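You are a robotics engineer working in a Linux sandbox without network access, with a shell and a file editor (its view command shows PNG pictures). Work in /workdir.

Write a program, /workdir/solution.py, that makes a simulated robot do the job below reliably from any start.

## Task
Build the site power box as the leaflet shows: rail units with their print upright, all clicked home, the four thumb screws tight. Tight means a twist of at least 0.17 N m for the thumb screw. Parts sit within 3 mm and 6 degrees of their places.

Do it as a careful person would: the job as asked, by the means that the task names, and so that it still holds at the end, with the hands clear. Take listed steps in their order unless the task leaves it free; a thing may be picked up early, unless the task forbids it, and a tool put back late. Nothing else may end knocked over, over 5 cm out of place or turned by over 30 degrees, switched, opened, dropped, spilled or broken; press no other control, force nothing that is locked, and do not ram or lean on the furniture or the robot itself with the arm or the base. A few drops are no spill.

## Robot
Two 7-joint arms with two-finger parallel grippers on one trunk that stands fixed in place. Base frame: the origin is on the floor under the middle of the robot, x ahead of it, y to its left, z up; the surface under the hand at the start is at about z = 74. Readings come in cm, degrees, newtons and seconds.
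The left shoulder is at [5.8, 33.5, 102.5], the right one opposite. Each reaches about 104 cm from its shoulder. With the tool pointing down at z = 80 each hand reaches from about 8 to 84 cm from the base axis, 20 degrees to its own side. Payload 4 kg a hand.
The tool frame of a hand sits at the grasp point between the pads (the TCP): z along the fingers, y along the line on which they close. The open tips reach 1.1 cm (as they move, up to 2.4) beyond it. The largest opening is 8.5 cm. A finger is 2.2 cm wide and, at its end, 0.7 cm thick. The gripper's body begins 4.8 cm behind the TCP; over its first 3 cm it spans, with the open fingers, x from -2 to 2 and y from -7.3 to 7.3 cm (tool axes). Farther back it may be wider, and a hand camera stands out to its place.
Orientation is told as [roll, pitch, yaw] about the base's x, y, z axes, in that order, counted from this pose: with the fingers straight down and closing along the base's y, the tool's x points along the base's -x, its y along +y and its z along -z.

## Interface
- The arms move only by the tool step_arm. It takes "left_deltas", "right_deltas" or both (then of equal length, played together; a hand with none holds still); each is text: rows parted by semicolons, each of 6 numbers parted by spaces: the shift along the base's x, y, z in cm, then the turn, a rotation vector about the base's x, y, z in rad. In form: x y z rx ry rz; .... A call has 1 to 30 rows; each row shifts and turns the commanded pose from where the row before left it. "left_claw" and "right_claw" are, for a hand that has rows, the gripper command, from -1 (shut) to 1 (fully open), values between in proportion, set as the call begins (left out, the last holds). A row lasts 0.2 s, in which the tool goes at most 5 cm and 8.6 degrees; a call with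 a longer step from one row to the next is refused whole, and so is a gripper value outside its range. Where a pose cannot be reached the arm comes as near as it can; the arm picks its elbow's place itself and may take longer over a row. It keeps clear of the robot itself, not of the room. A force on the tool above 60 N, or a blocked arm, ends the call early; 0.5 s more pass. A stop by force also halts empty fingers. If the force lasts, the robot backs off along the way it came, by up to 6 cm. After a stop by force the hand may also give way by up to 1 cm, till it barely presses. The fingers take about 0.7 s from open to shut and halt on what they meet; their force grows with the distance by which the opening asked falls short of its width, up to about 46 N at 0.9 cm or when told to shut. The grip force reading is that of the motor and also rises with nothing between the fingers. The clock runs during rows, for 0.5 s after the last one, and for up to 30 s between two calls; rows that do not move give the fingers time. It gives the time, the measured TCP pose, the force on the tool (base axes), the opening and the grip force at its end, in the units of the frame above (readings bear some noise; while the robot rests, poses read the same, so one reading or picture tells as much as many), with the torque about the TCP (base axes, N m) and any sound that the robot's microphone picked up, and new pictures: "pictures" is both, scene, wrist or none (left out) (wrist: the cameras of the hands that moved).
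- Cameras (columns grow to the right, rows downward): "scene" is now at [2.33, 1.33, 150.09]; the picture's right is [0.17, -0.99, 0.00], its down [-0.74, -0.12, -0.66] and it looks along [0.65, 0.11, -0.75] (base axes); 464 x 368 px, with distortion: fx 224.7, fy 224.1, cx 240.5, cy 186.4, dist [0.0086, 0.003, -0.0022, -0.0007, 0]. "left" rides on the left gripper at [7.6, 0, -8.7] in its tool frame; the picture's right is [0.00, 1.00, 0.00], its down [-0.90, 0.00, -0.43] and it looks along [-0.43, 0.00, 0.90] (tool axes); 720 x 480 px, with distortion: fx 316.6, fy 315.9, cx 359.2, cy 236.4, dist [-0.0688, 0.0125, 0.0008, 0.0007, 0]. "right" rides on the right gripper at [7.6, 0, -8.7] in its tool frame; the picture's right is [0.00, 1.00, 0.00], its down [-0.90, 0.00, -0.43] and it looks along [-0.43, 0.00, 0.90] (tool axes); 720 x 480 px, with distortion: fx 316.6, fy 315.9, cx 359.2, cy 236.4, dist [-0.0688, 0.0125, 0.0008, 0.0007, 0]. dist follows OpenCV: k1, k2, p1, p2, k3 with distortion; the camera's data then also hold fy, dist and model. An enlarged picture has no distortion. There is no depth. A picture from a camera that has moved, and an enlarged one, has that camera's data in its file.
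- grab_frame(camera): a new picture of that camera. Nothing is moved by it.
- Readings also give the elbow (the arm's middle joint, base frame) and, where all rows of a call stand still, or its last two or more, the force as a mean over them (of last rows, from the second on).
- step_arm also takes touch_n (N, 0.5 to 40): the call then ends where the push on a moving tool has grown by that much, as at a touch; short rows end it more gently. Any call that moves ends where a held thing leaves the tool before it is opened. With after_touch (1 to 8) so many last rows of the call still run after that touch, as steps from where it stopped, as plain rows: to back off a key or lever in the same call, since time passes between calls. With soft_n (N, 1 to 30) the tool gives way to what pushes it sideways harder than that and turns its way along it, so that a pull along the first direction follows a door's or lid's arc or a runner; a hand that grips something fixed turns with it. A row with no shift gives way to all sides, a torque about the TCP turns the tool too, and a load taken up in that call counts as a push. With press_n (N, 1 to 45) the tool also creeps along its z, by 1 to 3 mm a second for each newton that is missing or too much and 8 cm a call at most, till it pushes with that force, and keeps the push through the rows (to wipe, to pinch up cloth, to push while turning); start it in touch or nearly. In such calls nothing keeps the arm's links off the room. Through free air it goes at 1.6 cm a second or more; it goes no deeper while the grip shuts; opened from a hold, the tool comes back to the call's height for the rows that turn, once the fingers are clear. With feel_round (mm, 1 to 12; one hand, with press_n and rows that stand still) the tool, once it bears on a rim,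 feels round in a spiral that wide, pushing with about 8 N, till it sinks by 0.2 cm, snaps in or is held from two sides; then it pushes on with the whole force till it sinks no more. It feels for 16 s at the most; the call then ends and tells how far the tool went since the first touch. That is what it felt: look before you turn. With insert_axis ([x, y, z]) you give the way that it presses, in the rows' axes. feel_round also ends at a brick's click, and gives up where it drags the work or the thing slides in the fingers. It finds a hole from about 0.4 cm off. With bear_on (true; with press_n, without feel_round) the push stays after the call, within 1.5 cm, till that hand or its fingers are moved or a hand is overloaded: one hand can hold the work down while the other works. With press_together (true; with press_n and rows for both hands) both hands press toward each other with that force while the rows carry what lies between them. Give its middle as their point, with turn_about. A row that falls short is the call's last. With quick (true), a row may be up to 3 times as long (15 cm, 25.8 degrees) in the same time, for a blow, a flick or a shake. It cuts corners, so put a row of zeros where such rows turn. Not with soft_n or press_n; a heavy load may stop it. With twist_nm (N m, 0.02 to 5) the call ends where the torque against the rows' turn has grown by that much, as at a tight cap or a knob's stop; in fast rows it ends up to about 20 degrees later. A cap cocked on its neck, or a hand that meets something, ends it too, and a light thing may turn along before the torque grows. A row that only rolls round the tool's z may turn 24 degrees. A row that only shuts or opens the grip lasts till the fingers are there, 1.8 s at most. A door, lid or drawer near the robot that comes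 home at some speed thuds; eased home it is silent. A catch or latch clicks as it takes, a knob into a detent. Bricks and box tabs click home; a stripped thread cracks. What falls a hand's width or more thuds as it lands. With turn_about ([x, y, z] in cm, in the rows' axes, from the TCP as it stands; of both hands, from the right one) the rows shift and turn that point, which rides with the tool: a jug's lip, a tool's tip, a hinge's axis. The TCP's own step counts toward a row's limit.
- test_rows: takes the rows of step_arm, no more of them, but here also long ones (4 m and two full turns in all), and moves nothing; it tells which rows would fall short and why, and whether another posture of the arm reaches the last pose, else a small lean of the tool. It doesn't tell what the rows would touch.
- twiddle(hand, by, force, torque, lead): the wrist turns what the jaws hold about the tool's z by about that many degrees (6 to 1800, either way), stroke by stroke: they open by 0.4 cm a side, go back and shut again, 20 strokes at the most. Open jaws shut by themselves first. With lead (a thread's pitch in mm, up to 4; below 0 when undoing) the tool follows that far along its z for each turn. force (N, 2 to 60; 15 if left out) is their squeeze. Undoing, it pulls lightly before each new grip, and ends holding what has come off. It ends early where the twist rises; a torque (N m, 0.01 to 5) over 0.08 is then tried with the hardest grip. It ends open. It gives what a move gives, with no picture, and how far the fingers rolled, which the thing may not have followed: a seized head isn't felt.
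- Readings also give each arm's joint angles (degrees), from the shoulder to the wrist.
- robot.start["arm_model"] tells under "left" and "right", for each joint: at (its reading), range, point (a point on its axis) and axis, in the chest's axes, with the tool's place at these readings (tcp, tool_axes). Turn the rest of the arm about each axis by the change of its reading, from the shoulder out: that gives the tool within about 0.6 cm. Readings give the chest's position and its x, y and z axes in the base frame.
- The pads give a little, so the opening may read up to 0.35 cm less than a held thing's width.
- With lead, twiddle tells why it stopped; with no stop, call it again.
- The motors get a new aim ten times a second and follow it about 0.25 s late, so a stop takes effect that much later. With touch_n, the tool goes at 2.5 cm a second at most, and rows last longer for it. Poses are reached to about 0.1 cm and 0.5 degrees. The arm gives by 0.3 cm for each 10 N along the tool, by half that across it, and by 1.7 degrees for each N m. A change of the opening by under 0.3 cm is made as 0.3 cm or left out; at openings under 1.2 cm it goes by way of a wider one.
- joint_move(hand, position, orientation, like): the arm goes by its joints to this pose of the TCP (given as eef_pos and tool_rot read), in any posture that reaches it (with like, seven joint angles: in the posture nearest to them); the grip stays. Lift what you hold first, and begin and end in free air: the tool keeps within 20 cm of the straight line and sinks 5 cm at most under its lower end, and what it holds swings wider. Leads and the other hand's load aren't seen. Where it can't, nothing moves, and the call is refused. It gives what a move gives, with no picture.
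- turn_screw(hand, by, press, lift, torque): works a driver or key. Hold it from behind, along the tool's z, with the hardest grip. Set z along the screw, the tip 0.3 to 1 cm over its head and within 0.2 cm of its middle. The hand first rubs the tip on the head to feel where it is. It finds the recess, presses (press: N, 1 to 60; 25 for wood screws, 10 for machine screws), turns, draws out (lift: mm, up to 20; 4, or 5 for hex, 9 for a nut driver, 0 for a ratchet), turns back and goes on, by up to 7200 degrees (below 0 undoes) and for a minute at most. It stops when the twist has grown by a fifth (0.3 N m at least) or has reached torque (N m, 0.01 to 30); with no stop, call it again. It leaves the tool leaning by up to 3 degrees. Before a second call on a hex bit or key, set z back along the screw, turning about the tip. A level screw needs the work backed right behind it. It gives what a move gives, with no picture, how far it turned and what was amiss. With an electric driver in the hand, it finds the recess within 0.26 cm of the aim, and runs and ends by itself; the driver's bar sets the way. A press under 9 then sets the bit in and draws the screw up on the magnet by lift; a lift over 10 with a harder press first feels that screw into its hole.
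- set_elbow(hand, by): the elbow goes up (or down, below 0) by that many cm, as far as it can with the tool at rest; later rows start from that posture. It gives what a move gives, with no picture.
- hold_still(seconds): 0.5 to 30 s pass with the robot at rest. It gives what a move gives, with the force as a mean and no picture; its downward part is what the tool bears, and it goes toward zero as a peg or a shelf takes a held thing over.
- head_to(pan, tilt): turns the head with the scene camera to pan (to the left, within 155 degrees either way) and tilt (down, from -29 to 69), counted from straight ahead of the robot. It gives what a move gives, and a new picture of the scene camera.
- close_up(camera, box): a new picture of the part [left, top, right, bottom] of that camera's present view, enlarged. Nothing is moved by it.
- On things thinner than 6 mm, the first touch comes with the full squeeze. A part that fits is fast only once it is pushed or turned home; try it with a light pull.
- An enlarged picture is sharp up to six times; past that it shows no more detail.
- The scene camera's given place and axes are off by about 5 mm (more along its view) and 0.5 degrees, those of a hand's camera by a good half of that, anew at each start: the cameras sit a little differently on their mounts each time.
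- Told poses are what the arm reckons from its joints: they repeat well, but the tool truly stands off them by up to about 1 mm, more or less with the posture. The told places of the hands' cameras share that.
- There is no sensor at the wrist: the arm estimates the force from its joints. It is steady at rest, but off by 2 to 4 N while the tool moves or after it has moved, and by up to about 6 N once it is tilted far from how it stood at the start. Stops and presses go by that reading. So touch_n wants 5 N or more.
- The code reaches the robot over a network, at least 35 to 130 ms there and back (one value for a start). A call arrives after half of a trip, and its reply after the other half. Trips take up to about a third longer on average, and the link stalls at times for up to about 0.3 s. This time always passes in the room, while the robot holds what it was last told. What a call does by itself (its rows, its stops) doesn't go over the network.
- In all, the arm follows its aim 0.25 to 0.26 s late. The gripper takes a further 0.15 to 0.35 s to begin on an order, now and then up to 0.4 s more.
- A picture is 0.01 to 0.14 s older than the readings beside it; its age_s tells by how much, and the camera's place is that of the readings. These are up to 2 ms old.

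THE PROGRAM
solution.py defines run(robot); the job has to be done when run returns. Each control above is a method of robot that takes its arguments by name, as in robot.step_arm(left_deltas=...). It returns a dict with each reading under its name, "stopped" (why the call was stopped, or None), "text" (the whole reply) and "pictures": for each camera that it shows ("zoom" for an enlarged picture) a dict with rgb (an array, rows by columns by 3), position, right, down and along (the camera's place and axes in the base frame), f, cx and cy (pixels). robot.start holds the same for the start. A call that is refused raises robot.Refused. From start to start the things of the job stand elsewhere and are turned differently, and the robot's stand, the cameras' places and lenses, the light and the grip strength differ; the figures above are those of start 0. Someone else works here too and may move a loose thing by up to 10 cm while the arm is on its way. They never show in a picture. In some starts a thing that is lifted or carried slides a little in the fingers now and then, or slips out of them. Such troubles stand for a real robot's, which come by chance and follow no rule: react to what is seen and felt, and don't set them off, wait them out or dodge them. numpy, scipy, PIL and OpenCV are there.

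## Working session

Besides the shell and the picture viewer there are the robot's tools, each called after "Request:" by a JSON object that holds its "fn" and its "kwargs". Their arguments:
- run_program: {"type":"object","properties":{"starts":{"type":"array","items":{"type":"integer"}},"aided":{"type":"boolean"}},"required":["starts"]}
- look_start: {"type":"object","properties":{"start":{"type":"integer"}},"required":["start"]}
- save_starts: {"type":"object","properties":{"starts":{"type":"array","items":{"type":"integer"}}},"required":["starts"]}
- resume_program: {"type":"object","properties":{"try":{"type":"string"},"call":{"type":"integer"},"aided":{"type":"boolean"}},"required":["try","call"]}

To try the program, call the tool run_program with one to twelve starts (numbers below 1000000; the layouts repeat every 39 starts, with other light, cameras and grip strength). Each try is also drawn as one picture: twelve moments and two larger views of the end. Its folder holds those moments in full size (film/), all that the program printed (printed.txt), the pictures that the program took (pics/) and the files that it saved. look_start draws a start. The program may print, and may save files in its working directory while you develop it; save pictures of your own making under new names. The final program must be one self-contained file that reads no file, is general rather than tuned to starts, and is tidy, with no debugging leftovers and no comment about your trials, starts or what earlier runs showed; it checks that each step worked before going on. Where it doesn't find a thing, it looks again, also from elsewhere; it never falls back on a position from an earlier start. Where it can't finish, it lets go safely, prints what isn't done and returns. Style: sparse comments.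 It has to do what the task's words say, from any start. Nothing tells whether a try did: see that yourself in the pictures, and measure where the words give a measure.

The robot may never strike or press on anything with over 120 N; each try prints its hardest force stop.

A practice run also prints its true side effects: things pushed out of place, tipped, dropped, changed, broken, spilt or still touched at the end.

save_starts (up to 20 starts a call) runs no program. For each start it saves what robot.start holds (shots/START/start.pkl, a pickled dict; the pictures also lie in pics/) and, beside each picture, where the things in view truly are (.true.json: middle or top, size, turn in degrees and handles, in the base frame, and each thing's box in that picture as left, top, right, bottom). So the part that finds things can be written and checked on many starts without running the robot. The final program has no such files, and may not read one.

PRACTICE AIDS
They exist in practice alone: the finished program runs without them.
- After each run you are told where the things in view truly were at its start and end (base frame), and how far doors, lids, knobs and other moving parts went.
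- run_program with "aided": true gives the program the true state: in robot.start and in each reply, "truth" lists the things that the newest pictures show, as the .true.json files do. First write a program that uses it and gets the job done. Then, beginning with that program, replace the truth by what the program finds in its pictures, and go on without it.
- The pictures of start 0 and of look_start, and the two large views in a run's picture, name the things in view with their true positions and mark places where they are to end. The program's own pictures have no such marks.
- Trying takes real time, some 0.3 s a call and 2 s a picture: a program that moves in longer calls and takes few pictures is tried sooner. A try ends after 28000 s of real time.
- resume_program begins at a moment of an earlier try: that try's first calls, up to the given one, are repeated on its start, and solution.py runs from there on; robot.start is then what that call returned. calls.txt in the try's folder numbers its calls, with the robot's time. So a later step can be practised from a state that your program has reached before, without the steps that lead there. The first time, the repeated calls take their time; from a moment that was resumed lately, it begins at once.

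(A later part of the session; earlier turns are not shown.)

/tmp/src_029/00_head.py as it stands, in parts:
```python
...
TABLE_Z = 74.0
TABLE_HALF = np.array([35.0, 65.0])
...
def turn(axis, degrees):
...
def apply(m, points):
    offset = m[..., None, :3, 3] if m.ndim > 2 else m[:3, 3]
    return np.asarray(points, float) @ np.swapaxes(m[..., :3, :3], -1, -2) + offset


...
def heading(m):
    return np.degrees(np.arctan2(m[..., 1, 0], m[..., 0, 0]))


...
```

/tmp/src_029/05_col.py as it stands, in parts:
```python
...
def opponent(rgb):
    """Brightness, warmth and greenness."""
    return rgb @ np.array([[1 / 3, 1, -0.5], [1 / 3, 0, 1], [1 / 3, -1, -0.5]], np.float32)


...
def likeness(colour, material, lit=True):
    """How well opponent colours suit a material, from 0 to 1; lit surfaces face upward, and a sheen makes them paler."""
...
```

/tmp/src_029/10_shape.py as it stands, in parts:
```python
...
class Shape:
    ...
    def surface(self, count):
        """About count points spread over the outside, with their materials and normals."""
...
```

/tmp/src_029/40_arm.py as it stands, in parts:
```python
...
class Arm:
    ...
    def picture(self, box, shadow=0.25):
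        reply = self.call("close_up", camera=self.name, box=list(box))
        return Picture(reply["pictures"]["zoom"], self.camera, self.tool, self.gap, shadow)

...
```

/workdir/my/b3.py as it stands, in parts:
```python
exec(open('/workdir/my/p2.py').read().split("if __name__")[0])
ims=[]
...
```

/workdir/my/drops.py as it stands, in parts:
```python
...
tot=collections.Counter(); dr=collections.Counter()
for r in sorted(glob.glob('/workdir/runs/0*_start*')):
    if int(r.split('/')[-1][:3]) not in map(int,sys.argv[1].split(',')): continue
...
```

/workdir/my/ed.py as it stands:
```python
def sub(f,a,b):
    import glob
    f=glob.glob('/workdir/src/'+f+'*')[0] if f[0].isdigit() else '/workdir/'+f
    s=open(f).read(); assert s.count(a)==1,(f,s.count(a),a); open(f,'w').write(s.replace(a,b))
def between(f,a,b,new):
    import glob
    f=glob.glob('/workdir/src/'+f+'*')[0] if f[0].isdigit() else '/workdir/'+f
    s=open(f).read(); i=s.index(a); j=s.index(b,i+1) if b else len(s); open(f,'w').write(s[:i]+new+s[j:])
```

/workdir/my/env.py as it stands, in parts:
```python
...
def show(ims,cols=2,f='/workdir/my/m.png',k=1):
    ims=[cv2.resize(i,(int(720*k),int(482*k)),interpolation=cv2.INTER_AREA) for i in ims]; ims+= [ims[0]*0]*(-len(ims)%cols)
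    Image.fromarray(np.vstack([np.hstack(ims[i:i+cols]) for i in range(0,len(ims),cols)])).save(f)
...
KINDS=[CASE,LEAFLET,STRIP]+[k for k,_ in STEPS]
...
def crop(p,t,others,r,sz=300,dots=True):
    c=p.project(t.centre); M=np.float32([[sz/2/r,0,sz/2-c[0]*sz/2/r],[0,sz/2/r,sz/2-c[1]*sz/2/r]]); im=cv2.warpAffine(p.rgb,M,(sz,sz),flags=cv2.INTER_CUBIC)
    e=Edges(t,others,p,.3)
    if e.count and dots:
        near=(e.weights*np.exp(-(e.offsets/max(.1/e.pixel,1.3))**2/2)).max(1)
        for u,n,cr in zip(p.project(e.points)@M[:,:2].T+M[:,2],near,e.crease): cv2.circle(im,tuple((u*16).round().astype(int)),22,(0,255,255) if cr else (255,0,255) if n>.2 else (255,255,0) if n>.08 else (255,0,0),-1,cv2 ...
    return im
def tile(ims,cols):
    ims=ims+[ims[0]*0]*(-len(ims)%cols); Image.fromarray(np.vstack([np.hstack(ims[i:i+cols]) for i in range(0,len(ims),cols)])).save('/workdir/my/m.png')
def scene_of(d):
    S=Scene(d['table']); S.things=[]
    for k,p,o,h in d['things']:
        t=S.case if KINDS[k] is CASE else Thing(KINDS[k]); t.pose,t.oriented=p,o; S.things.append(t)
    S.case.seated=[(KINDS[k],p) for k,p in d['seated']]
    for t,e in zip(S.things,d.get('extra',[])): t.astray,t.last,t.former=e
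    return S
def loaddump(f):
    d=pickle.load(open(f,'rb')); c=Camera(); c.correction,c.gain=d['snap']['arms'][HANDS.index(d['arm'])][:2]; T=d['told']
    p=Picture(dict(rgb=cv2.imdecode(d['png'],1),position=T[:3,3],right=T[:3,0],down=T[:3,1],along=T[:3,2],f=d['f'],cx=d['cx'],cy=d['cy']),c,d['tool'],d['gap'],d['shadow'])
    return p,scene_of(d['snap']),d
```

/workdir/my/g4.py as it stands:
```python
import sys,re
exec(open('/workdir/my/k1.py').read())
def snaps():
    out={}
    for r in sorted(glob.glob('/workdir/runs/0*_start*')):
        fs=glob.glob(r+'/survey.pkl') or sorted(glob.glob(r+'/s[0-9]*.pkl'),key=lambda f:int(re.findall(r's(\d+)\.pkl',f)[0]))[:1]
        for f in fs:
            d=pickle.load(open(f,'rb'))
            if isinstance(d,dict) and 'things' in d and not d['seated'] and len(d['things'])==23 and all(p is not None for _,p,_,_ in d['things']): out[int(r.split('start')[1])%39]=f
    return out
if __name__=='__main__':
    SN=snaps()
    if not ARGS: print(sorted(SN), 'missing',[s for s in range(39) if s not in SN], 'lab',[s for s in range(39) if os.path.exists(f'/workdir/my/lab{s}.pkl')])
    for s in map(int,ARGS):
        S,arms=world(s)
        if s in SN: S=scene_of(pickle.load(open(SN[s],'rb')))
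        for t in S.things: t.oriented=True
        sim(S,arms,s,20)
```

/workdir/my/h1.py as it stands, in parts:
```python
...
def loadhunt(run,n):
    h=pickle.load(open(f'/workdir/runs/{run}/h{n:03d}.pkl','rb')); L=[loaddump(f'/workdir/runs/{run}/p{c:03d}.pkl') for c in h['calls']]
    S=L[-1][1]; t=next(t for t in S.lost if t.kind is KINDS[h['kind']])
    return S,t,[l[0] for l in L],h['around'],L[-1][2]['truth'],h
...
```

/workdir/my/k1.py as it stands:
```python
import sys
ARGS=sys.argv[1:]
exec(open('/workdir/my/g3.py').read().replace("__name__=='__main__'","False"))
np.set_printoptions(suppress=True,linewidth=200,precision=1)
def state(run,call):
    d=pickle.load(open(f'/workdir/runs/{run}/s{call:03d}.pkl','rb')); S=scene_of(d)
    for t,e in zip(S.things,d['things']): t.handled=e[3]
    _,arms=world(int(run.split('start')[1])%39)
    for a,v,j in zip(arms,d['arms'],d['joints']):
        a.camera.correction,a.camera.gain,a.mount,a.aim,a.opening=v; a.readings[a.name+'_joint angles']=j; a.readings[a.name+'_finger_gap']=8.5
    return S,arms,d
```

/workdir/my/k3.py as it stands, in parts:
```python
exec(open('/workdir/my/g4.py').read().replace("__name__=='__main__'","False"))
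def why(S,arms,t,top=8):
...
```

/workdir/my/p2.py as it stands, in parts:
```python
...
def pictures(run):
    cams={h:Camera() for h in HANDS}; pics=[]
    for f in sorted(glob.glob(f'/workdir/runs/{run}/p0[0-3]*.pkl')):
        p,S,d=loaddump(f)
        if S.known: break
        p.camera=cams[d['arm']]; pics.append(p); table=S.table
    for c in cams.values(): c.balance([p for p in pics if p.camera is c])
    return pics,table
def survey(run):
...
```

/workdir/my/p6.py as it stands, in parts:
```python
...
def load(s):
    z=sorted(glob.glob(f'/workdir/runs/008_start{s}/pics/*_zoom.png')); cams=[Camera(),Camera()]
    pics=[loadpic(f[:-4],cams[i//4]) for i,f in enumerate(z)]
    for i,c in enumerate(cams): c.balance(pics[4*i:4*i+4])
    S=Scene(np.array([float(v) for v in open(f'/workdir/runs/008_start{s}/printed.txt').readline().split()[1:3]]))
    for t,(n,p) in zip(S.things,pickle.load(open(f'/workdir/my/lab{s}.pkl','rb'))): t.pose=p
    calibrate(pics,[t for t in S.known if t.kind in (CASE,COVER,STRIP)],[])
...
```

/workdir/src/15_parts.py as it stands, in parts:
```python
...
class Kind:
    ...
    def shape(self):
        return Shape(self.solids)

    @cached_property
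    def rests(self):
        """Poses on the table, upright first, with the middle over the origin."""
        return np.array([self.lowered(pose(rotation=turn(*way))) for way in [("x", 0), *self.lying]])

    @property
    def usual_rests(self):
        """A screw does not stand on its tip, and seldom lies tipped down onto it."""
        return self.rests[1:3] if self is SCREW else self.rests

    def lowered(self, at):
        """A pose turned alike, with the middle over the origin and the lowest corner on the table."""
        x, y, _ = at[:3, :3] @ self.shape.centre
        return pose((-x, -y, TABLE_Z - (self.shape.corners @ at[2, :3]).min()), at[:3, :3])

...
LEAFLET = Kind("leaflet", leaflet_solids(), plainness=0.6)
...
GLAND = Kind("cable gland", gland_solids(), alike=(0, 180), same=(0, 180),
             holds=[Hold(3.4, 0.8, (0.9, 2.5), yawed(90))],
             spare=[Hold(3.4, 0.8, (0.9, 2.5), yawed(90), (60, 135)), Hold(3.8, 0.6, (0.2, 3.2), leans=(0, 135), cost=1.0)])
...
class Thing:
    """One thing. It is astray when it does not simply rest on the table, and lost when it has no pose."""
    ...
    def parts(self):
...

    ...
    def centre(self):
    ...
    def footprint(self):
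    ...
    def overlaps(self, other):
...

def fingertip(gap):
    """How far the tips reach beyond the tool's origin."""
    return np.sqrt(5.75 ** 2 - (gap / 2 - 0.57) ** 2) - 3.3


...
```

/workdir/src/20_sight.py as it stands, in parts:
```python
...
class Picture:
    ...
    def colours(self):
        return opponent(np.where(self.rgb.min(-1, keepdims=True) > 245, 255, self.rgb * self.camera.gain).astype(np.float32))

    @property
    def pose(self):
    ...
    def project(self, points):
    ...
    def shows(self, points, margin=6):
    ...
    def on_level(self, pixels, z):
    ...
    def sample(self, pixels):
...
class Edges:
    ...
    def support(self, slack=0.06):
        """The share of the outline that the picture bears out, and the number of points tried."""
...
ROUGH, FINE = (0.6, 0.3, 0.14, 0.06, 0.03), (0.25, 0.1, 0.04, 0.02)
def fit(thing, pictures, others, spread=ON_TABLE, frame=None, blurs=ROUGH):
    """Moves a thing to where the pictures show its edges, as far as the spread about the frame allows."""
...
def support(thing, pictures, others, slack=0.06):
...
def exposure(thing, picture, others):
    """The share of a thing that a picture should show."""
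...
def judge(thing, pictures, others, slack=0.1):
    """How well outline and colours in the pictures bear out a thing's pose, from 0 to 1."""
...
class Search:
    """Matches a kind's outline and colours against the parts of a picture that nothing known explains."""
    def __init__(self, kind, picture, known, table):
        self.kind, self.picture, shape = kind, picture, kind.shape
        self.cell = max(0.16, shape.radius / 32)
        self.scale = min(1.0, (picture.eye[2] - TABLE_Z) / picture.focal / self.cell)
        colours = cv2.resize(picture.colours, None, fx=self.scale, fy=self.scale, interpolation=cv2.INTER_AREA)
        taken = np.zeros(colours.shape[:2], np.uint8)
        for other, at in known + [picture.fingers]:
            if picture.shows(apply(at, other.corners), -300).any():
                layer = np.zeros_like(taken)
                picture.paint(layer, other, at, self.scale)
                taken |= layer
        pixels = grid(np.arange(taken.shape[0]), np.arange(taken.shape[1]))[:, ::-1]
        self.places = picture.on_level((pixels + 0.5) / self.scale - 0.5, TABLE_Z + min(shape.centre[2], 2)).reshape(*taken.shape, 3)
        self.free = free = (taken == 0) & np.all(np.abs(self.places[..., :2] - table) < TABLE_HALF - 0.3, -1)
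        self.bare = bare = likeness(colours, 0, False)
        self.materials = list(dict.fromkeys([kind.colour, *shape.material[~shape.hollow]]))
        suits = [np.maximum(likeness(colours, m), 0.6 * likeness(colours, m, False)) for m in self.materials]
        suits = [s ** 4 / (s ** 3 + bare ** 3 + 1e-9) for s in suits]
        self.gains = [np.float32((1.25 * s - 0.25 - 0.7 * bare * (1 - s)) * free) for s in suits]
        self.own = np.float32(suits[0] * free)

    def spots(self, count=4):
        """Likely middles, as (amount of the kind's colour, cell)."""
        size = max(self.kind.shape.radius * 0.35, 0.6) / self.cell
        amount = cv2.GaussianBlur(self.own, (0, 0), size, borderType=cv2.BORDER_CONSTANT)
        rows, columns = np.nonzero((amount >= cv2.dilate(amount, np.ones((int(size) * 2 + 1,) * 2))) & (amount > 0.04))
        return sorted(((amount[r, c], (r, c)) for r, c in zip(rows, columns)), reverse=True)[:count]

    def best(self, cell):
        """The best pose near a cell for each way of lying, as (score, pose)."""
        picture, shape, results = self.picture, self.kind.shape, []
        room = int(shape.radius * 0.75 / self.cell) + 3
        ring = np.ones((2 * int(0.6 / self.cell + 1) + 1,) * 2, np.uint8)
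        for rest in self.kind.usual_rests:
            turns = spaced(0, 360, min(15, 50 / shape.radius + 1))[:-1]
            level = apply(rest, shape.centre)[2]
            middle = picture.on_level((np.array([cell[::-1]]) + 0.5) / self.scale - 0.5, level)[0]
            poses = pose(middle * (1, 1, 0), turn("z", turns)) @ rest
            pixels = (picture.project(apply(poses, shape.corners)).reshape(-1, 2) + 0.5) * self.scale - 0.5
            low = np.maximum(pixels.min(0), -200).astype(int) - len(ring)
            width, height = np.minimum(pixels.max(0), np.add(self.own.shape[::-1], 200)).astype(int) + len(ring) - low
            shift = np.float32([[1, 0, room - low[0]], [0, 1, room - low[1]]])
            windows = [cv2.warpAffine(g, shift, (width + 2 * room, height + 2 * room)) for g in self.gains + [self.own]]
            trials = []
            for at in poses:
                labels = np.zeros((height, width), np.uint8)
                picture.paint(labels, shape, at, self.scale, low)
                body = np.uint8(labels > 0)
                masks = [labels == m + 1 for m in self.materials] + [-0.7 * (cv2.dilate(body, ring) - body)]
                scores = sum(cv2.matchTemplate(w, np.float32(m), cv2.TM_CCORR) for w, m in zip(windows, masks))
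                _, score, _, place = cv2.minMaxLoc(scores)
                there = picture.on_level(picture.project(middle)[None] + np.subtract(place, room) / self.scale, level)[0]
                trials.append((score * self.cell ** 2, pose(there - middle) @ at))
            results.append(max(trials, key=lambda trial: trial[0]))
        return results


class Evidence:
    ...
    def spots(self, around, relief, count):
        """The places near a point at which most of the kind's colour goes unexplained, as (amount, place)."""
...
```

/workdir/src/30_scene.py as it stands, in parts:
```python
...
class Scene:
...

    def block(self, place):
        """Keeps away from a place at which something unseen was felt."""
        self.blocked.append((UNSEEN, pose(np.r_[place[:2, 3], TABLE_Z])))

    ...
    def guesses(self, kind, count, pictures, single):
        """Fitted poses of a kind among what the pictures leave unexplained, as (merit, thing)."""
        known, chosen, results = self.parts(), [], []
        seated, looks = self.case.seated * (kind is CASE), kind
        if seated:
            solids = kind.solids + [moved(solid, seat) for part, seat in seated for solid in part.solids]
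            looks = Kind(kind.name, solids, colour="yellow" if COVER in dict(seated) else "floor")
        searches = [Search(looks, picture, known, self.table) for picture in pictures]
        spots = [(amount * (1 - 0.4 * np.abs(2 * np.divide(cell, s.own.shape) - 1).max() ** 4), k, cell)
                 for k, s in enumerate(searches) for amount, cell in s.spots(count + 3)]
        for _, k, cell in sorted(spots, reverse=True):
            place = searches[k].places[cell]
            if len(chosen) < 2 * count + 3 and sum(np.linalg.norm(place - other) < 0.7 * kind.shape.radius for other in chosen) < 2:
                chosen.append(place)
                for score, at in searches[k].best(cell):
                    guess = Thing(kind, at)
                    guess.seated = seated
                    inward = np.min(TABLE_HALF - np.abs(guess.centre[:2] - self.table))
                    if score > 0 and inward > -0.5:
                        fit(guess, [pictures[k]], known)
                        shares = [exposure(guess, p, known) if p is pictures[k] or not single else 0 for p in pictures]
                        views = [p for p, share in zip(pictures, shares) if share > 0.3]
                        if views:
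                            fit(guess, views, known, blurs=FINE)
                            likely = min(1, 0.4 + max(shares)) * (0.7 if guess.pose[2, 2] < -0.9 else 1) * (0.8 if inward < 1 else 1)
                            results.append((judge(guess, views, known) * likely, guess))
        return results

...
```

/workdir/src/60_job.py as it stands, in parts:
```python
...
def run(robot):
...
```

View /workdir/my/m.png

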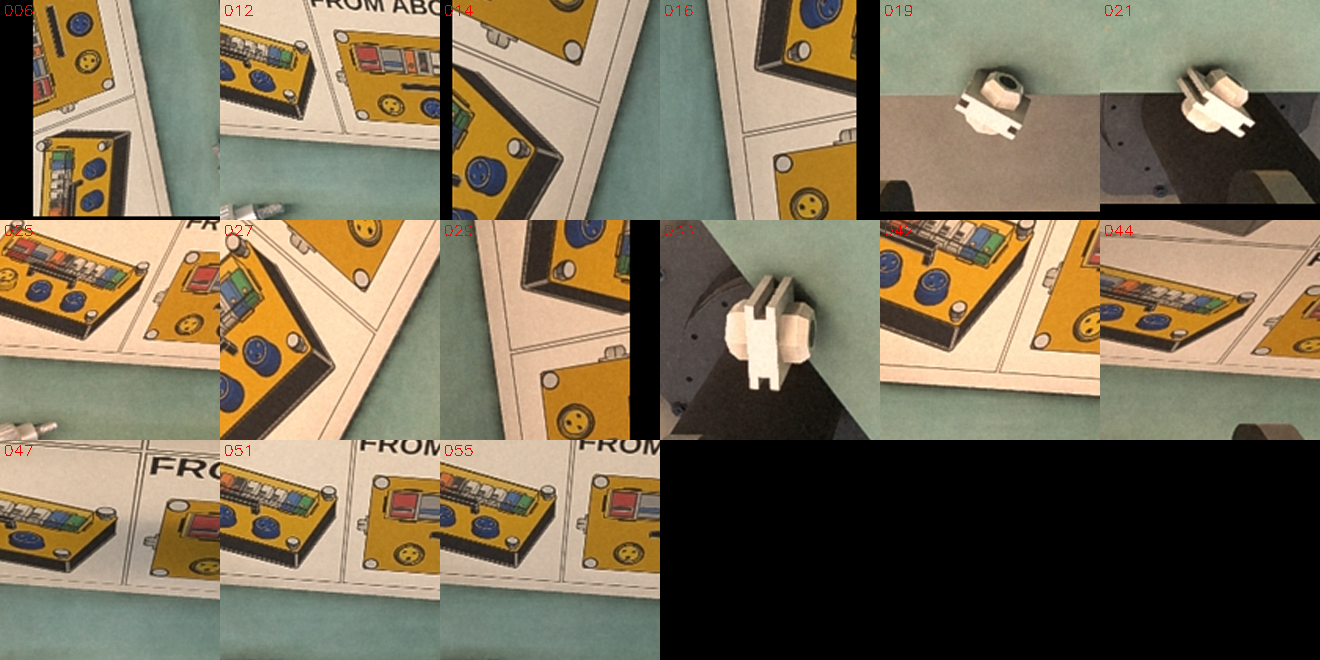

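```bash
cd /workdir && cat > /tmp/a.py <<'E'
exec(open('/workdir/my/g4.py').read().replace("if __name__=='__main__':","if 0:"))
SN=snaps()
for s in range(39):
    d=pickle.load(open(SN[s],'rb')); S=scene_of(d)
    out=[]
    for t in S.known:
        inward=np.min(TABLE_HALF-np.abs(t.centre[:2]-S.table))
        if inward<3.5 and t.kind is not LEAFLET: out.append('%s %.1f%s'%(t.kind.name[:8],inward,t.centre[:2].round()))
    if out: print(s,S.table.round(1),out)
E
python /tmp/a.py; cat > /tmp/b.py <<'E'
exec(open('/workdir/my/p2.py').read().replace("if __name__=='__main__':","if 0:"))
pics,S=survey('030_start245')
pickle.dump(0,open('/tmp/x','wb'))
for p in pics:
    pt=np.array([34.3,23.2,75.7])
    if p.shows(pt):
        s=Search(GLAND,p,S.parts(),S.table)
        for a,c in s.spots(4):
            print(round(a,2),s.places[c].round(1),[(round(sc,2),apply(at,GLAND.shape.centre).round(1)) for sc,at in s.best(c)])
        print()
E
python /tmp/b.py
```

```text
1 [69.5  4.7] ['circuit  0.9[35. -8.]', 'thumb sc 2.4[37.  1.]']
4 [74.3 14.9] ['circuit  3.3[ 43. -11.]', 'thumb sc 1.8[41. 11.]']
8 [64.1 14.9] ['thumb sc 3.1[32.  4.]']
10 [64.1 -0.1] ['thumb sc 1.7[ 31. -12.]']
12 [73.7 -5.1] ['thumb sc 1.4[40.  1.]']
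13 [68.5  9.5] ['thumb sc 2.8[ 36. -20.]']
15 [63.9 10.1] ['thumb sc 2.4[31. -8.]']
16 [63.5 14.5] ['thumb sc -0.7[99.  0.]']
18 [69.3  5.3] ['cable gl 2.4[37. 21.]']
19 [58.9  4.9] ['thumb sc 2.8[27. 36.]', 'thumb sc 1.4[25.  3.]', 'thumb sc 0.6[ 25. -27.]']
20 [73.9 10.1] ['busbar 2.0[ 41. -14.]', 'circuit  3.3[ 42. -30.]']
22 [64.5 -4.7] ['thumb sc 1.4[31. -5.]']
23 [73.9  9.7] ['cable gl 3.1[42. -5.]', 'busbar 3.3[42.  9.]']
24 [64.5  0.1] ['circuit  2.9[ 32. -38.]', 'thumb sc 1.5[31.  1.]', 'thumb sc 2.5[32.  6.]']
25 [64.3  5.5] ['neutral  3.1[ 32. -30.]', 'thumb sc 1.8[31.  5.]']
26 [64.3  5.5] ['thumb sc 1.7[31. 23.]']
27 [64.3 -0.3] ['thumb sc 1.2[31. 19.]']
30 [74.1 -3.9] ['circuit  1.9[ 41. -47.]', 'thumb sc 1.5[ 41. -25.]']
31 [73.9  9.9] ['thumb sc 3.4[42. -3.]']
32 [64.1 15.5] ['supply l 1.0[ 30. -22.]', 'yellow o 1.9[31.  2.]']
33 [69.1 10.1] ['yellow o 3.5[ 38. -10.]', 'thumb sc 1.1[ 35. -17.]']
34 [64.3 -0.3] ['circuit  2.8[ 32. -36.]', 'blue out 2.2[ 31. -16.]']
35 [73.9  0.3] ['thumb sc 2.4[41.  5.]']
36 [69.3 -0.1] ['circuit  2.3[ 37. -33.]']
37 [79.1 10.3] ['busbar 2.4[47. 16.]', 'thumb sc 2.6[47. 28.]']
38 [78.9 -4.5] ['busbar 2.7[47. -4.]', 'earth bl 1.7[ 46. -53.]']
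[68.5 -4.5] [69.5 -5.5] leaf [8.6 9. ] -93.9 0.71 245 12 t 8 44 LOST ['cable gland'] | 0.82[73 -1], 0.78[49 -5], 0.76[ 39 -20], 0.75[40  6] odd []
0.13 [35.3 23.  75.7] [(0.16, array([33.7, 23.2, 75.7]))]

0.13 [35.5 23.9 75.7] [(0.05, array([34. , 23.1, 75.7]))]
0.04 [34.8 36.8 75.7] [(0.01, array([32. , 34.6, 75.7]))]
```

```bash
cd /workdir && cat > /tmp/b.py <<'E'
exec(open('/workdir/my/env.py').read())
S=scene_of(pickle.load(open('/workdir/runs/030_start245/s044.pkl','rb')))
g=[t for t in S.known if t.kind is GLAND][0]; L=S.things[1]
print(g.footprint.reshape(-1,2).round(1).tolist(),L.footprint.reshape(-1,2).round(1).tolist(),g.overlaps(L),cv2.intersectConvexConvex(g.footprint,L.footprint)[0],cv2.__version__)
E
python /tmp/b.py; grep -n "overlaps\|footprint" src/*.py
```

```text
[[80.80000305175781, -5.5], [79.9000015258789, -4.199999809265137], [78.69999694824219, -4.0], [77.4000015258789, -4.800000190734863], [77.4000015258789, -5.099999904632568], [77.0999984741211, -6.300000190734863], [77.0999984741211, -6.5], [78.0, -7.800000190734863], [79.19999694824219, -8.0], [80.4000015258789, -7.199999809265137], [80.5, -6.900000095367432], [80.69999694824219, -5.800000190734863], [80.69999694824219, -5.699999809265137]] [[98.5, 23.200000762939453], [93.80000305175781, 23.5], [93.5, 23.5], [79.5, 24.5], [76.69999694824219, -17.399999618530273], [95.69999694824219, -18.700000762939453], [95.69999694824219, -18.700000762939453]] True 10.165666580200195 4.12.0
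src/15_parts.py:215:    def footprint(self):
src/15_parts.py:218:    def overlaps(self, other):
src/15_parts.py:219:        a, b = self.footprint, other.footprint + np.float32([0.013, 0.007])
src/30_scene.py:110:                if thing and merit > least * guess.kind.plainness and not any(guess.overlaps(t) for t in self.known):
```

```bash
cd /workdir && cat > /tmp/e.py <<'E'
from ed import *
between('15','    @property\n    def footprint(self):','\n\ndef fingertip','''    def overlaps(self, other):
        """Whether a good part of the smaller thing lies over or under the larger one."""
        small, large = sorted((self, other), key=lambda thing: thing.kind.shape.radius)
        outline = cv2.convexHull(np.float32(apply(large.pose, large.kind.shape.corners)[:, :2]))
        points = apply(small.pose, small.kind.shape.surface(250)[0][:80])[:, :2]
        return np.mean([cv2.pointPolygonTest(outline, point.tolist(), True) > 0.1 for point in points]) > 0.22
''')
sub('30','''                    inward = np.min(TABLE_HALF - np.abs(guess.centre[:2] - self.table))
                    if score > 0 and inward > -0.5:
                        fit(guess, [pictures[k]], known)
''','''                    if score > 0 and self.inward(guess) > -2:
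                        fit(guess, [pictures[k]], known)
''')
sub('30','''                        if views:
                            fit(guess, views, known, blurs=FINE)
                            likely = min(1, 0.4 + max(shares)) * (0.7 if guess.pose[2, 2] < -0.9 else 1) * (0.8 if inward < 1 else 1)
''','''                        if views and self.inward(guess) > -1.2:
                            fit(guess, views, known, blurs=FINE)
                            at_far_edge = self.inward(guess) < 1 and guess.centre[0] > self.table[0]
                            likely = min(1, 0.4 + max(shares)) * (0.7 if guess.pose[2, 2] < -0.9 or at_far_edge else 1)
''')
sub('30','''    def block(self, place):''','''    def inward(self, thing):
        return np.min(TABLE_HALF - np.abs(thing.centre[:2] - self.table))

    def block(self, place):''')
E
cat my/ed.py; PYTHONPATH=/workdir/my python /tmp/e.py; sed -n 205,225p src/15_parts.py; python my/p2.py 030_start245
```

```text
def sub(f,a,b):
    import glob
    f=glob.glob('/workdir/src/'+f+'*')[0] if f[0].isdigit() else '/workdir/'+f
    s=open(f).read(); assert s.count(a)==1,(f,s.count(a),a); open(f,'w').write(s.replace(a,b))
def between(f,a,b,new):
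    import glob
    f=glob.glob('/workdir/src/'+f+'*')[0] if f[0].isdigit() else '/workdir/'+f
    s=open(f).read(); i=s.index(a); j=s.index(b,i+1) if b else len(s); open(f,'w').write(s[:i]+new+s[j:])

    @property
    def parts(self):
        return [(self.kind.shape, self.pose)] + [(kind.shape, self.pose @ seat) for kind, seat in self.seated]

    @property
    def centre(self):
        return apply(self.pose, self.kind.shape.centre)

    def overlaps(self, other):
        """Whether a good part of the smaller thing lies over or under the larger one."""
        small, large = sorted((self, other), key=lambda thing: thing.kind.shape.radius)
        outline = cv2.convexHull(np.float32(apply(large.pose, large.kind.shape.corners)[:, :2]))
        points = apply(small.pose, small.kind.shape.surface(250)[0][:80])[:, :2]
        return np.mean([cv2.pointPolygonTest(outline, point.tolist(), True) > 0.1 for point in points]) > 0.22


def fingertip(gap):
    """How far the tips reach beyond the tool's origin."""
    return np.sqrt(5.75 ** 2 - (gap / 2 - 0.57) ** 2) - 3.3

[68.5 -4.5] [69.5 -5.5] leaf [8.6 9. ] -93.9 0.71 245 12 t 8 45 LOST ['cable gland'] | 0.82[73 -1], 0.78[49 -5], 0.76[ 39 -20], 0.75[40  6] odd []
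```

```bash
cd /workdir && python my/sum.py 030_start235,030_start236 | cut -c1-420
```

```text
### 030_start235
SURVEY lost []
27 cable l w3.4 0/0S INJECT 1/7 cable [44. 18. 83.] !36 injected drop 36 lost@36 cable 0.90 hunt@43 cable 0.89/0.00 [45.3 18.9 75.7] z[-0.4 -0.   0.9]A e[ 0.1  0.  -0. ] 4s
44 cable l w3.4 27/8AS INJECT 11/23 cable [53. 20. 86.] !54 injected drop 54 lost@54 cable 0.97 hunt@62 cable 0.00/0.00 - 8s J hunt@108 cable 0.85/0.00 [56.7 18.4 76.4] z[-0.8 -0.3  0.5]A e[ 0.1  0.  -0.1] 8s !107 no way to take the cable gland !107 no way to take the cable gland !111 no way to take the cable gland !111 no way to take the cable gland !115 no way to take the cable gland
### 030_start236
SURVEY lost []
29 cable l w3.4 0/0S lost@35 cable 0.98 !35 the fingers did not close on the cable gland search@37 cable:0.90[36 -1 76] hunt@37 cable 0.90/0.90 [36.  -1.3 75.7] z[0. 0. 1.] e[0.  0.1 0. ] 2s
38 cable l w3.4 0/0S h0.61 p-0.05
51 busba l w1.0 15/15S INJECT 10/11 busba [55. -2. 81.] !60 injected drop 60 lost@60 busba 0.59 hunt@68 busba 0.76/0.76 [55.3 -3.3 75.4] z[0. 0. 1.] e[ 0.1 -0.1 -0.7] 5s
69 busba r w1.0 0/0S h0.70 p0.38 p0.38 p0.36 p0.37 p0.36 p0.36 p0.36 h0.71 p0.47 p0.46 p0.44 p0.44 p0.44 p0.41 p0.44 h0.75 !123 the busbar has slid in the fingers h0.67 lost@131 busba 0.67 search@133 busba:0.88[ 71 -10  75] hunt@137 busba 0.84/0.84 [ 71.1 -10.1  75.4] z[0. 0. 1.] e[ 0.   0.1 -0.1] 6s
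138 busba r w1.0 0/0S h0.84 p0.08
151 main  r w4.5 30/60 h0.87
163 main  r w4.5 0/0S h0.95 p0.08 snap
176 earth r w4.5 30/60 h0.67
188 earth r w4.5 0/0S INJECT 9/11 earth [60.  3. 90.] !197 injected drop 197 lost@197 earth 0.83 J hunt@208 earth 0.88/0.88 [60.5  2.7 78.3] z[ 0.  -0.1  1. ]A e[-0.   0.1  0. ] 8s
209 earth r w4.5 5/0AS INJECT 1/5 earth [61.  2. 88.] !218 injected drop 218 lost@218 earth 0.94 hunt@227 earth 0.91/0.91 [60.5  2.7 78.3] z[ 0.  -0.1  1. ]A e[-0.   0.1  0. ] 9s
228 earth r w4.5 6/0AS h0.94 p0.06 snap
241 surge r w4.5 0/0S h0.98 p0.10 snap
255 suppl r w4.5 30/60 INJECT 28/35 suppl [ 65. -34.  84.] !264 injected drop 264 lost@264 suppl 0.95 search@267 suppl:0.79[ 61 -31  77] hunt@271 suppl 0.78/0.78 [ 61.1 -31.   77. ] z[0. 0. 1.] e[-0.   0.1  0. ] 3s
272 suppl r w4.5 0/0S INJECT 5/9 suppl [60. -9. 89.] !281 injected drop 281 lost@281 suppl 0.84 hunt@288 suppl 0.73/0.00 [60.4 -6.7 76.6] z[ 1.  0. -0.]A e[0.  0.1 0. ] 4s
290 suppl l w4.4 38/-1A h1.00
302 suppl l w4.5 0/0 h0.97 J
316 suppl l w4.5 45/45 h0.99
328 suppl l w4.5 0/0S INJECT 24/29 suppl [61. -0. 90.] thud !337 injected drop 337 lost@337 suppl 0.93 search@340 suppl:0.88[71 10 75] hunt@344 suppl 0.85/0.85 [71.2 10.5 74.9] z[1. 0. 0.] e[-0.   0.1  0. ] 3s
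345 suppl l w8.0 15/15 INJECT 11/19 suppl [69. 15. 84.] !354 injected drop 354 lost@354 suppl 0.92 search@357 suppl:0.92[69 16 75] hunt@361 suppl 0.89/0.89 [69.5 15.7 74.9] z[1. 0. 0.] e[-0.   0.1  0. ] 3s
362 suppl l w4.5 30/60 INJECT 23/30 suppl [60. 19. 88.] !371 injected drop 371 lost@371 suppl 0.96 search@374 suppl:0.94[59 17 75] hunt@378 suppl 0.95/0.95 [58.7 16.8 74.9] z[-1.  0.  0.] e[0.  0.1 0. ] 3s J
381 suppl l w4.5 30/60 INJECT 17/24 suppl [56. 19. 84.] !390 injected drop 390 lost@390 suppl 0.82 hunt@397 suppl 0.86/0.00 [48.8 15.5 75.9] z[1.  0.3 0. ]A e[-0.   0.1 -0.1] 3s
399 suppl r w4.4 15/-1A INJECT 5/16 suppl [52.  2. 87.] lost@408 suppl 0.88 hunt@417 suppl 0.80/0.00 [52.6  0.9 77.7] z[-0.8  0.3 -0.5]A e[-0.   0.1 -0.1] 5s
419 suppl l w8.0 16/-1A h0.96 lost@431 suppl 0.96 search@433 suppl:0.90[68 18 75] hunt@437 suppl 0.90/0.90 [67.5 17.8 74.9] z[1. 0. 0.] e[-0.1  0.1  0. ] 3s
438 suppl l w4.5 0/0 h0.91
450 suppl l w4.5 45/45 h0.99
462 suppl l w4.5 0/0S INJECT 23/30 suppl [61.  1. 90.] !471 injected drop 471 lost@471 suppl 0.95 hunt@479 suppl 0.43/0.00 - 3s hunt@523 suppl 0.42/0.00 - 3s !522 the supply lamp is not to be seen hunt@567 suppl 0.45/0.00 - 4s !566 the supply lamp is not to be seen hunt@611 suppl 0.44/0.00 - 3s !610 the supply lamp is not to be seen J hunt@657 suppl 0.44/0.00 - 3s !656 the supply lamp is not to be seen
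```

```bash
cd /workdir && cat > /tmp/b.py <<'E'
exec(open('/workdir/my/p2.py').read().replace("if __name__=='__main__':","if 0:"))
pics,table=pictures('030_start245')
S=scene_of(pickle.load(open('/workdir/runs/030_start245/s044.pkl','rb')))
d=pickle.load(open('/workdir/runs/030_start245/s044.pkl','rb'))
cams=list(dict.fromkeys(p.camera for p in pics))
for c,a in zip(cams,d['arms'][::-1]): c.correction=a[0]
g=[t for t in S.known if t.kind is GLAND][0]; g.pose=None
for m,q in S.guesses(GLAND,1,pics,False): print(round(m,2),q.centre.round(1),round(heading(q.pose)))
ims=[]
for h in (0,30,60,90,120,150):
    t=Thing(GLAND,pose((34.3,23.2,74),turn('z',h))); V=[p for p in pics if p.shows(t.centre)]
    fit(t,V,S.parts()); print(h,round(heading(t.pose)),t.centre.round(1),round(judge(t,V,S.parts()),2),[round(exposure(t,p,S.parts()),2) for p in V],[round(support(t,[p],S.parts(),.1)[0],2) for p in V])
    ims+=[crop(p,t,S.parts(),50,200) for p in V]
tile(ims,6)
E
python /tmp/b.py
```

```text
0.12 [ 40.8 -71.1  75.7] 65
0.18 [ 49.3 -71.2  75.7] 68
0.15 [ 56.7 -71.1  75.7] 71
0.08 [ 68.4 -71.2  75.7] 39
0.16 [ 58.4 -71.2  75.7] 115
0 -8 [34.3 23.1 75.7] 0.29 [np.float64(1.0), np.float64(1.0)] [np.float64(0.41), np.float64(0.41)]
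30 31 [34.3 23.  75.7] 0.25 [np.float64(1.0), np.float64(1.0)] [np.float64(0.31), np.float64(0.4)]
60 69 [34.5 23.3 75.7] 0.25 [np.float64(1.0), np.float64(1.0)] [np.float64(0.29), np.float64(0.47)]
90 102 [34.5 23.2 75.7] 0.27 [np.float64(1.0), np.float64(1.0)] [np.float64(0.39), np.float64(0.38)]
120 145 [34.4 23.1 75.7] 0.51 [np.float64(1.0), np.float64(1.0)] [np.float64(0.7), np.float64(0.65)]
150 146 [34.4 23.1 75.7] 0.51 [np.float64(1.0), np.float64(1.0)] [np.float64(0.7), np.float64(0.66)]
```

View /workdir/my/m.png

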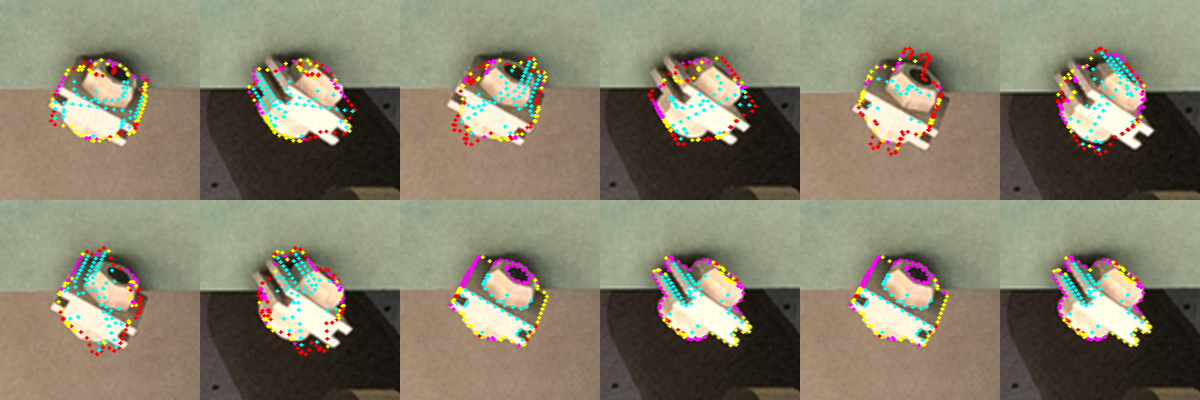

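```bash
cd /workdir && cat > /tmp/e.py <<'E'
from ed import *
between('20','''        self.places = picture.on_level((pixels + 0.5) / self.scale - 0.5, TABLE_Z + min(shape.centre[2], 2))''','''        self.gains = [''','''        self.places, ground = [picture.on_level((pixels + 0.5) / self.scale - 0.5, TABLE_Z + z).reshape(*taken.shape, 3)
                               for z in (min(shape.centre[2], 2), 0)]
        self.free = free = (taken == 0) & np.all(np.abs(self.places[..., :2] - table) < TABLE_HALF + 2, -1)
        backdrop = np.any(np.abs(ground[..., :2] - table) > TABLE_HALF - 1.2, -1) * self.evenness(colours)
        self.bare = bare = np.maximum(likeness(colours, 0, False), backdrop)
        self.materials = list(dict.fromkeys([kind.colour, *shape.material[~shape.hollow]]))
        suits = [np.maximum(likeness(colours, m), 0.6 * likeness(colours, m, False)) * (1 - backdrop) for m in self.materials]
        suits = [s ** 4 / (s ** 3 + bare ** 3 + 1e-9) for s in suits]
''')
sub('20','''    def spots(self, count=4):''','''    def evenness(self, colours):
        """How much each pixel looks like its wider surroundings, as the floor beyond the table does."""
        offset = np.float32([0, 128, 128])
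        usual = cv2.medianBlur(np.uint8(np.clip(colours + offset, 0, 255)), 2 * int(5 / self.cell) + 1) - offset
        return np.exp(-(np.linalg.norm(colours - usual, axis=-1) / (12 + 0.15 * usual[..., 0])) ** 4)

    def spots(self, count=4):''')
sub('30','''                            at_far_edge = self.inward(guess) < 1 and guess.centre[0] > self.table[0]
                            likely = min(1, 0.4 + max(shares)) * (0.7 if guess.pose[2, 2] < -0.9 or at_far_edge else 1)
''','''                            likely = min(1, 0.4 + max(shares)) * (0.7 if guess.pose[2, 2] < -0.9 else 1)
                            if self.inward(guess) < 1:
                                likely *= 1.15 if guess.centre[0] < self.table[0] - 30 else 0.8
''')
E
PYTHONPATH=/workdir/my python /tmp/e.py; python /tmp/b.py | head -8; python my/p2.py 030_start245; ls -d runs/0{18,19,2*,30}_start* | wc -l
```

```text
0 -8 [34.3 23.1 75.7] 0.29 [np.float64(1.0), np.float64(1.0)] [np.float64(0.41), np.float64(0.41)]
30 31 [34.3 23.  75.7] 0.25 [np.float64(1.0), np.float64(1.0)] [np.float64(0.31), np.float64(0.4)]
60 69 [34.5 23.3 75.7] 0.25 [np.float64(1.0), np.float64(1.0)] [np.float64(0.29), np.float64(0.47)]
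90 102 [34.5 23.2 75.7] 0.27 [np.float64(1.0), np.float64(1.0)] [np.float64(0.39), np.float64(0.38)]
120 145 [34.4 23.1 75.7] 0.51 [np.float64(1.0), np.float64(1.0)] [np.float64(0.7), np.float64(0.65)]
150 146 [34.4 23.1 75.7] 0.51 [np.float64(1.0), np.float64(1.0)] [np.float64(0.7), np.float64(0.66)]
[68.5 -4.5] [69.5 -5.5] leaf [8.6 9. ] -93.9 0.71 245 12 t 8 49 LOST ['cable gland'] | 0.82[73 -1], 0.78[49 -5], 0.76[ 39 -20], 0.75[40  6] odd []
69
```

```bash
cd /workdir && cat > /tmp/b.py <<'E'
exec(open('/workdir/my/p2.py').read().replace("if __name__=='__main__':","if 0:"))
pics,table=pictures('030_start245')
S=scene_of(pickle.load(open('/workdir/runs/030_start245/s044.pkl','rb')))
d=pickle.load(open('/workdir/runs/030_start245/s044.pkl','rb'))
cams=list(dict.fromkeys(p.camera for p in pics))
for c,a in zip(cams,d['arms'][::-1]): c.correction=a[0]
g=[t for t in S.known if t.kind is GLAND][0]; g.pose=None
for m,q in S.guesses(GLAND,1,pics,False): print(round(m,2),q.centre.round(1),round(heading(q.pose)))
ims=[]
for p in pics:
    pt=np.array([34.3,23.2,75.7])
    if p.shows(pt):
        s=Search(GLAND,p,S.parts(),S.table)
        for a,c in s.spots(4):
            print(round(a,2),s.places[c].round(1),[(round(sc,2),apply(at,GLAND.shape.centre).round(1),round(heading(at))) for sc,at in s.best(c)])
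        ims+=[p.rgb]+[cv2.resize(np.uint8(np.clip(np.stack([v]*3,-1),0,1)*255),p.rgb.shape[1::-1]) for v in (s.own,s.bare)]
        print(p.sample(p.project(np.array([[[34.3,23.2,77.4]]]))), p.camera.gain)
show(ims,3,k=.6)
E
python /tmp/b.py
```

```text
0.19 [34.7 22.5 75.7] [(-1.55, array([31.7, 23.2, 75.7]), 60)]
0.11 [33.9 12.4 75.7] [(-0.34, array([30.8, 14.8, 75.7]), 0)]
[[[200.34515  -26.686014  14.487338]]] [0.7297297  0.86419755 0.95683455]
0.14 [34.8 22.6 75.7] [(-0.91, array([31.8, 21.4, 75.7]), 90)]
0.12 [34.1 33.1 75.7] [(-0.57, array([31. , 32.2, 75.7]), 15)]
[[[208.53949  -36.437553  15.876569]]] [0.7297297  0.86419755 0.95683455]
```

View /workdir/my/m.png

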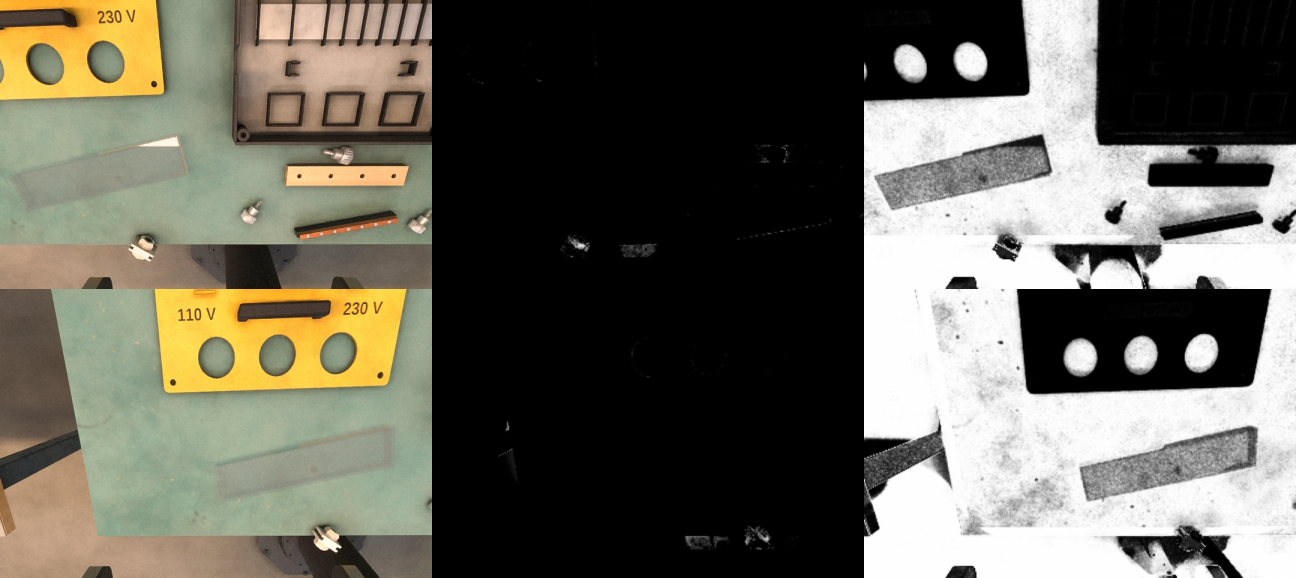

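```bash
cd /workdir && cat > /tmp/e.py <<'E'
from ed import *
sub('20','''        return opponent(np.where(self.rgb.min(-1, keepdims=True) > 245, 255, self.rgb * self.camera.gain).astype(np.float32))
''','''        """Balanced opponent colours; a channel that is overexposed is at least as bright as the others."""
        balanced, clipped = self.rgb * self.camera.gain, np.clip((np.float32(self.rgb) - 232) / 16, 0, 1)
        balanced += clipped * (balanced.max(-1, keepdims=True) - balanced)
        return opponent(np.where(self.rgb.min(-1, keepdims=True) > 245, np.float32(255), balanced))
''')
E
PYTHONPATH=/workdir/my python /tmp/e.py; python /tmp/b.py; python my/p2.py 030_start245
```

```text
0.48 [34.1 23.  75.7] 98
0.5 [34.2 23.2 75.7] 92
0.38 [34.1 23.3 75.7] [(0.98, array([33.3, 23.2, 75.7]), 105)]
0.11 [33.9 12.4 75.7] [(-0.34, array([30.8, 14.8, 75.7]), 0)]
[[[209.6511      1.1975116   0.5798802]]] [0.7297297  0.86419755 0.95683455]
0.48 [33.8 22.9 75.7] [(3.1, array([33.6, 22.9, 75.7]), 75)]
0.12 [34.1 33.1 75.7] [(-0.57, array([31. , 32.2, 75.7]), 15)]
[[[221.46608   0.        0.     ]]] [0.7297297  0.86419755 0.95683455]
[68.5 -4.5] [69.5 -5.5] leaf [8.6 9. ] -93.9 0.81 245 12 t 8 51 LOST ['cable gland'] | 0.83[73 -1], 0.79[49 -5], 0.77[ 39 -20], 0.76[40  6] odd []
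```

View /workdir/my/m.png

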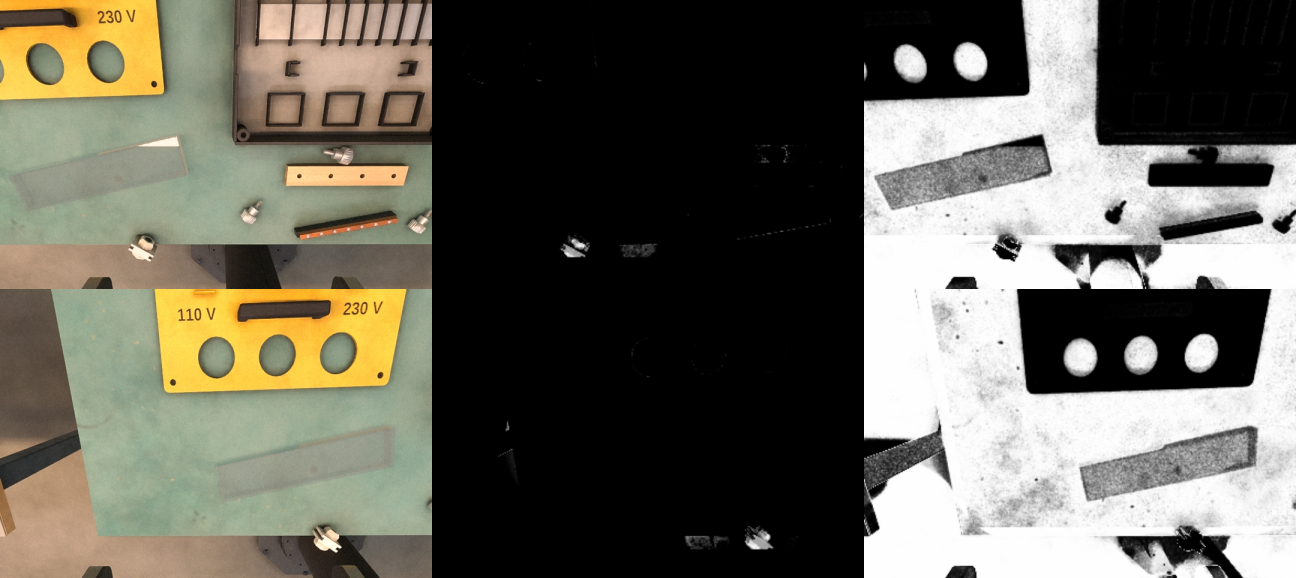

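```bash
cd /workdir && cat > /tmp/e.py <<'E'
from ed import *
sub('20','''            results.append(max(trials, key=lambda trial: trial[0]))
''','''            sectors = turns % 180 // (45 if self.kind is GLAND else 180)
            results += [max(itertools.compress(trials, sectors == sector), key=lambda trial: trial[0]) for sector in np.unique(sectors)]
''')
sub('20','''"""The best pose near a cell for each way of lying, as (score, pose)."""''','''"""The best pose near a cell for each way of lying, as (score, pose); the roundish gland gets several."""''')
sub('20','TABLE_HALF + 2, -1)','TABLE_HALF + 3, -1)')
E
PYTHONPATH=/workdir/my python /tmp/e.py; python my/p2.py 030_start245
cat > my/p8.py <<'E'
"""offline survey on every run that has survey dumps; args: k n (part k of n)"""
exec(open('/workdir/my/p2.py').read().replace("if __name__=='__main__':","if 0:"))
runs=[os.path.basename(r) for r in sorted(glob.glob('/workdir/runs/0*_start*')) if len(glob.glob(r+'/p0[0-2]*.pkl'))>=10]
runs=list({r.split('start')[1]:r for r in runs}.values())[::-1]
for r in runs[int(sys.argv[1])::int(sys.argv[2])]:
    try: survey(r)
    except Exception as e: print(r,'ERR',e,flush=True)
E
(OMP_NUM_THREADS=1 OPENBLAS_NUM_THREADS=1 nohup python my/p8.py 0 1 > /tmp/p8.txt 2>&1 &)
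```

```text
[68.5 -4.5] [69.5 -5.5] leaf [8.6 9. ] -93.9 0.81 245 12 t 9 48 LOST [] | 0.83[73 -1], 0.79[49 -5], 0.77[ 39 -20], 0.76[40  6] odd []
```

```bash
cd /workdir && cat > /tmp/c.py <<'E'
exec(open('/workdir/my/env.py').read())
ims=[]
def views(run,h,r=90,sz=330):
    H=pickle.load(open(f'/workdir/runs/{run}/h{h:03d}.pkl','rb'))
    for c in H['calls']:
        p,S,d=loaddump(f'/workdir/runs/{run}/p{c:03d}.pkl'); k=KINDS[H['kind']]
        tr=[q for q in d['truth'] if k.name.split()[0] in q['name']]
        at=np.array(min(tr,key=lambda q:np.linalg.norm(q['centre']-H['around']))['centre']) if tr else H['around']
        t=Thing(k,pose(at-k.shape.centre)); ims.append(crop(p,t,[],r,sz,False)); cv2.putText(ims[-1],'%s %d'%(run[-3:],c),(3,15),0,.5,(255,0,0))
    print(run,h,at,H['around'])
    while len(ims)%3: ims.append(ims[0]*0)
if __name__=='__main__':
    import sys
    for a in sys.argv[1:]:
        r,h=a.split('@'); views(r,int(h))
    tile(ims,3)
E
cp /tmp/c.py my/v1.py; python my/v1.py 030_start235@62 030_start235@108 030_start236@479
```

```text
030_start235 62 [56.6 18.4 76.5] [53.19164271 27.31629427 78.22500153]
030_start235 108 [56.6 18.4 76.5] [57.44966607  8.25898518 76.42499847]
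030_start236 479 [74.   0.5 77.8] [60.41719176 -1.68927594 92.43227295]
```

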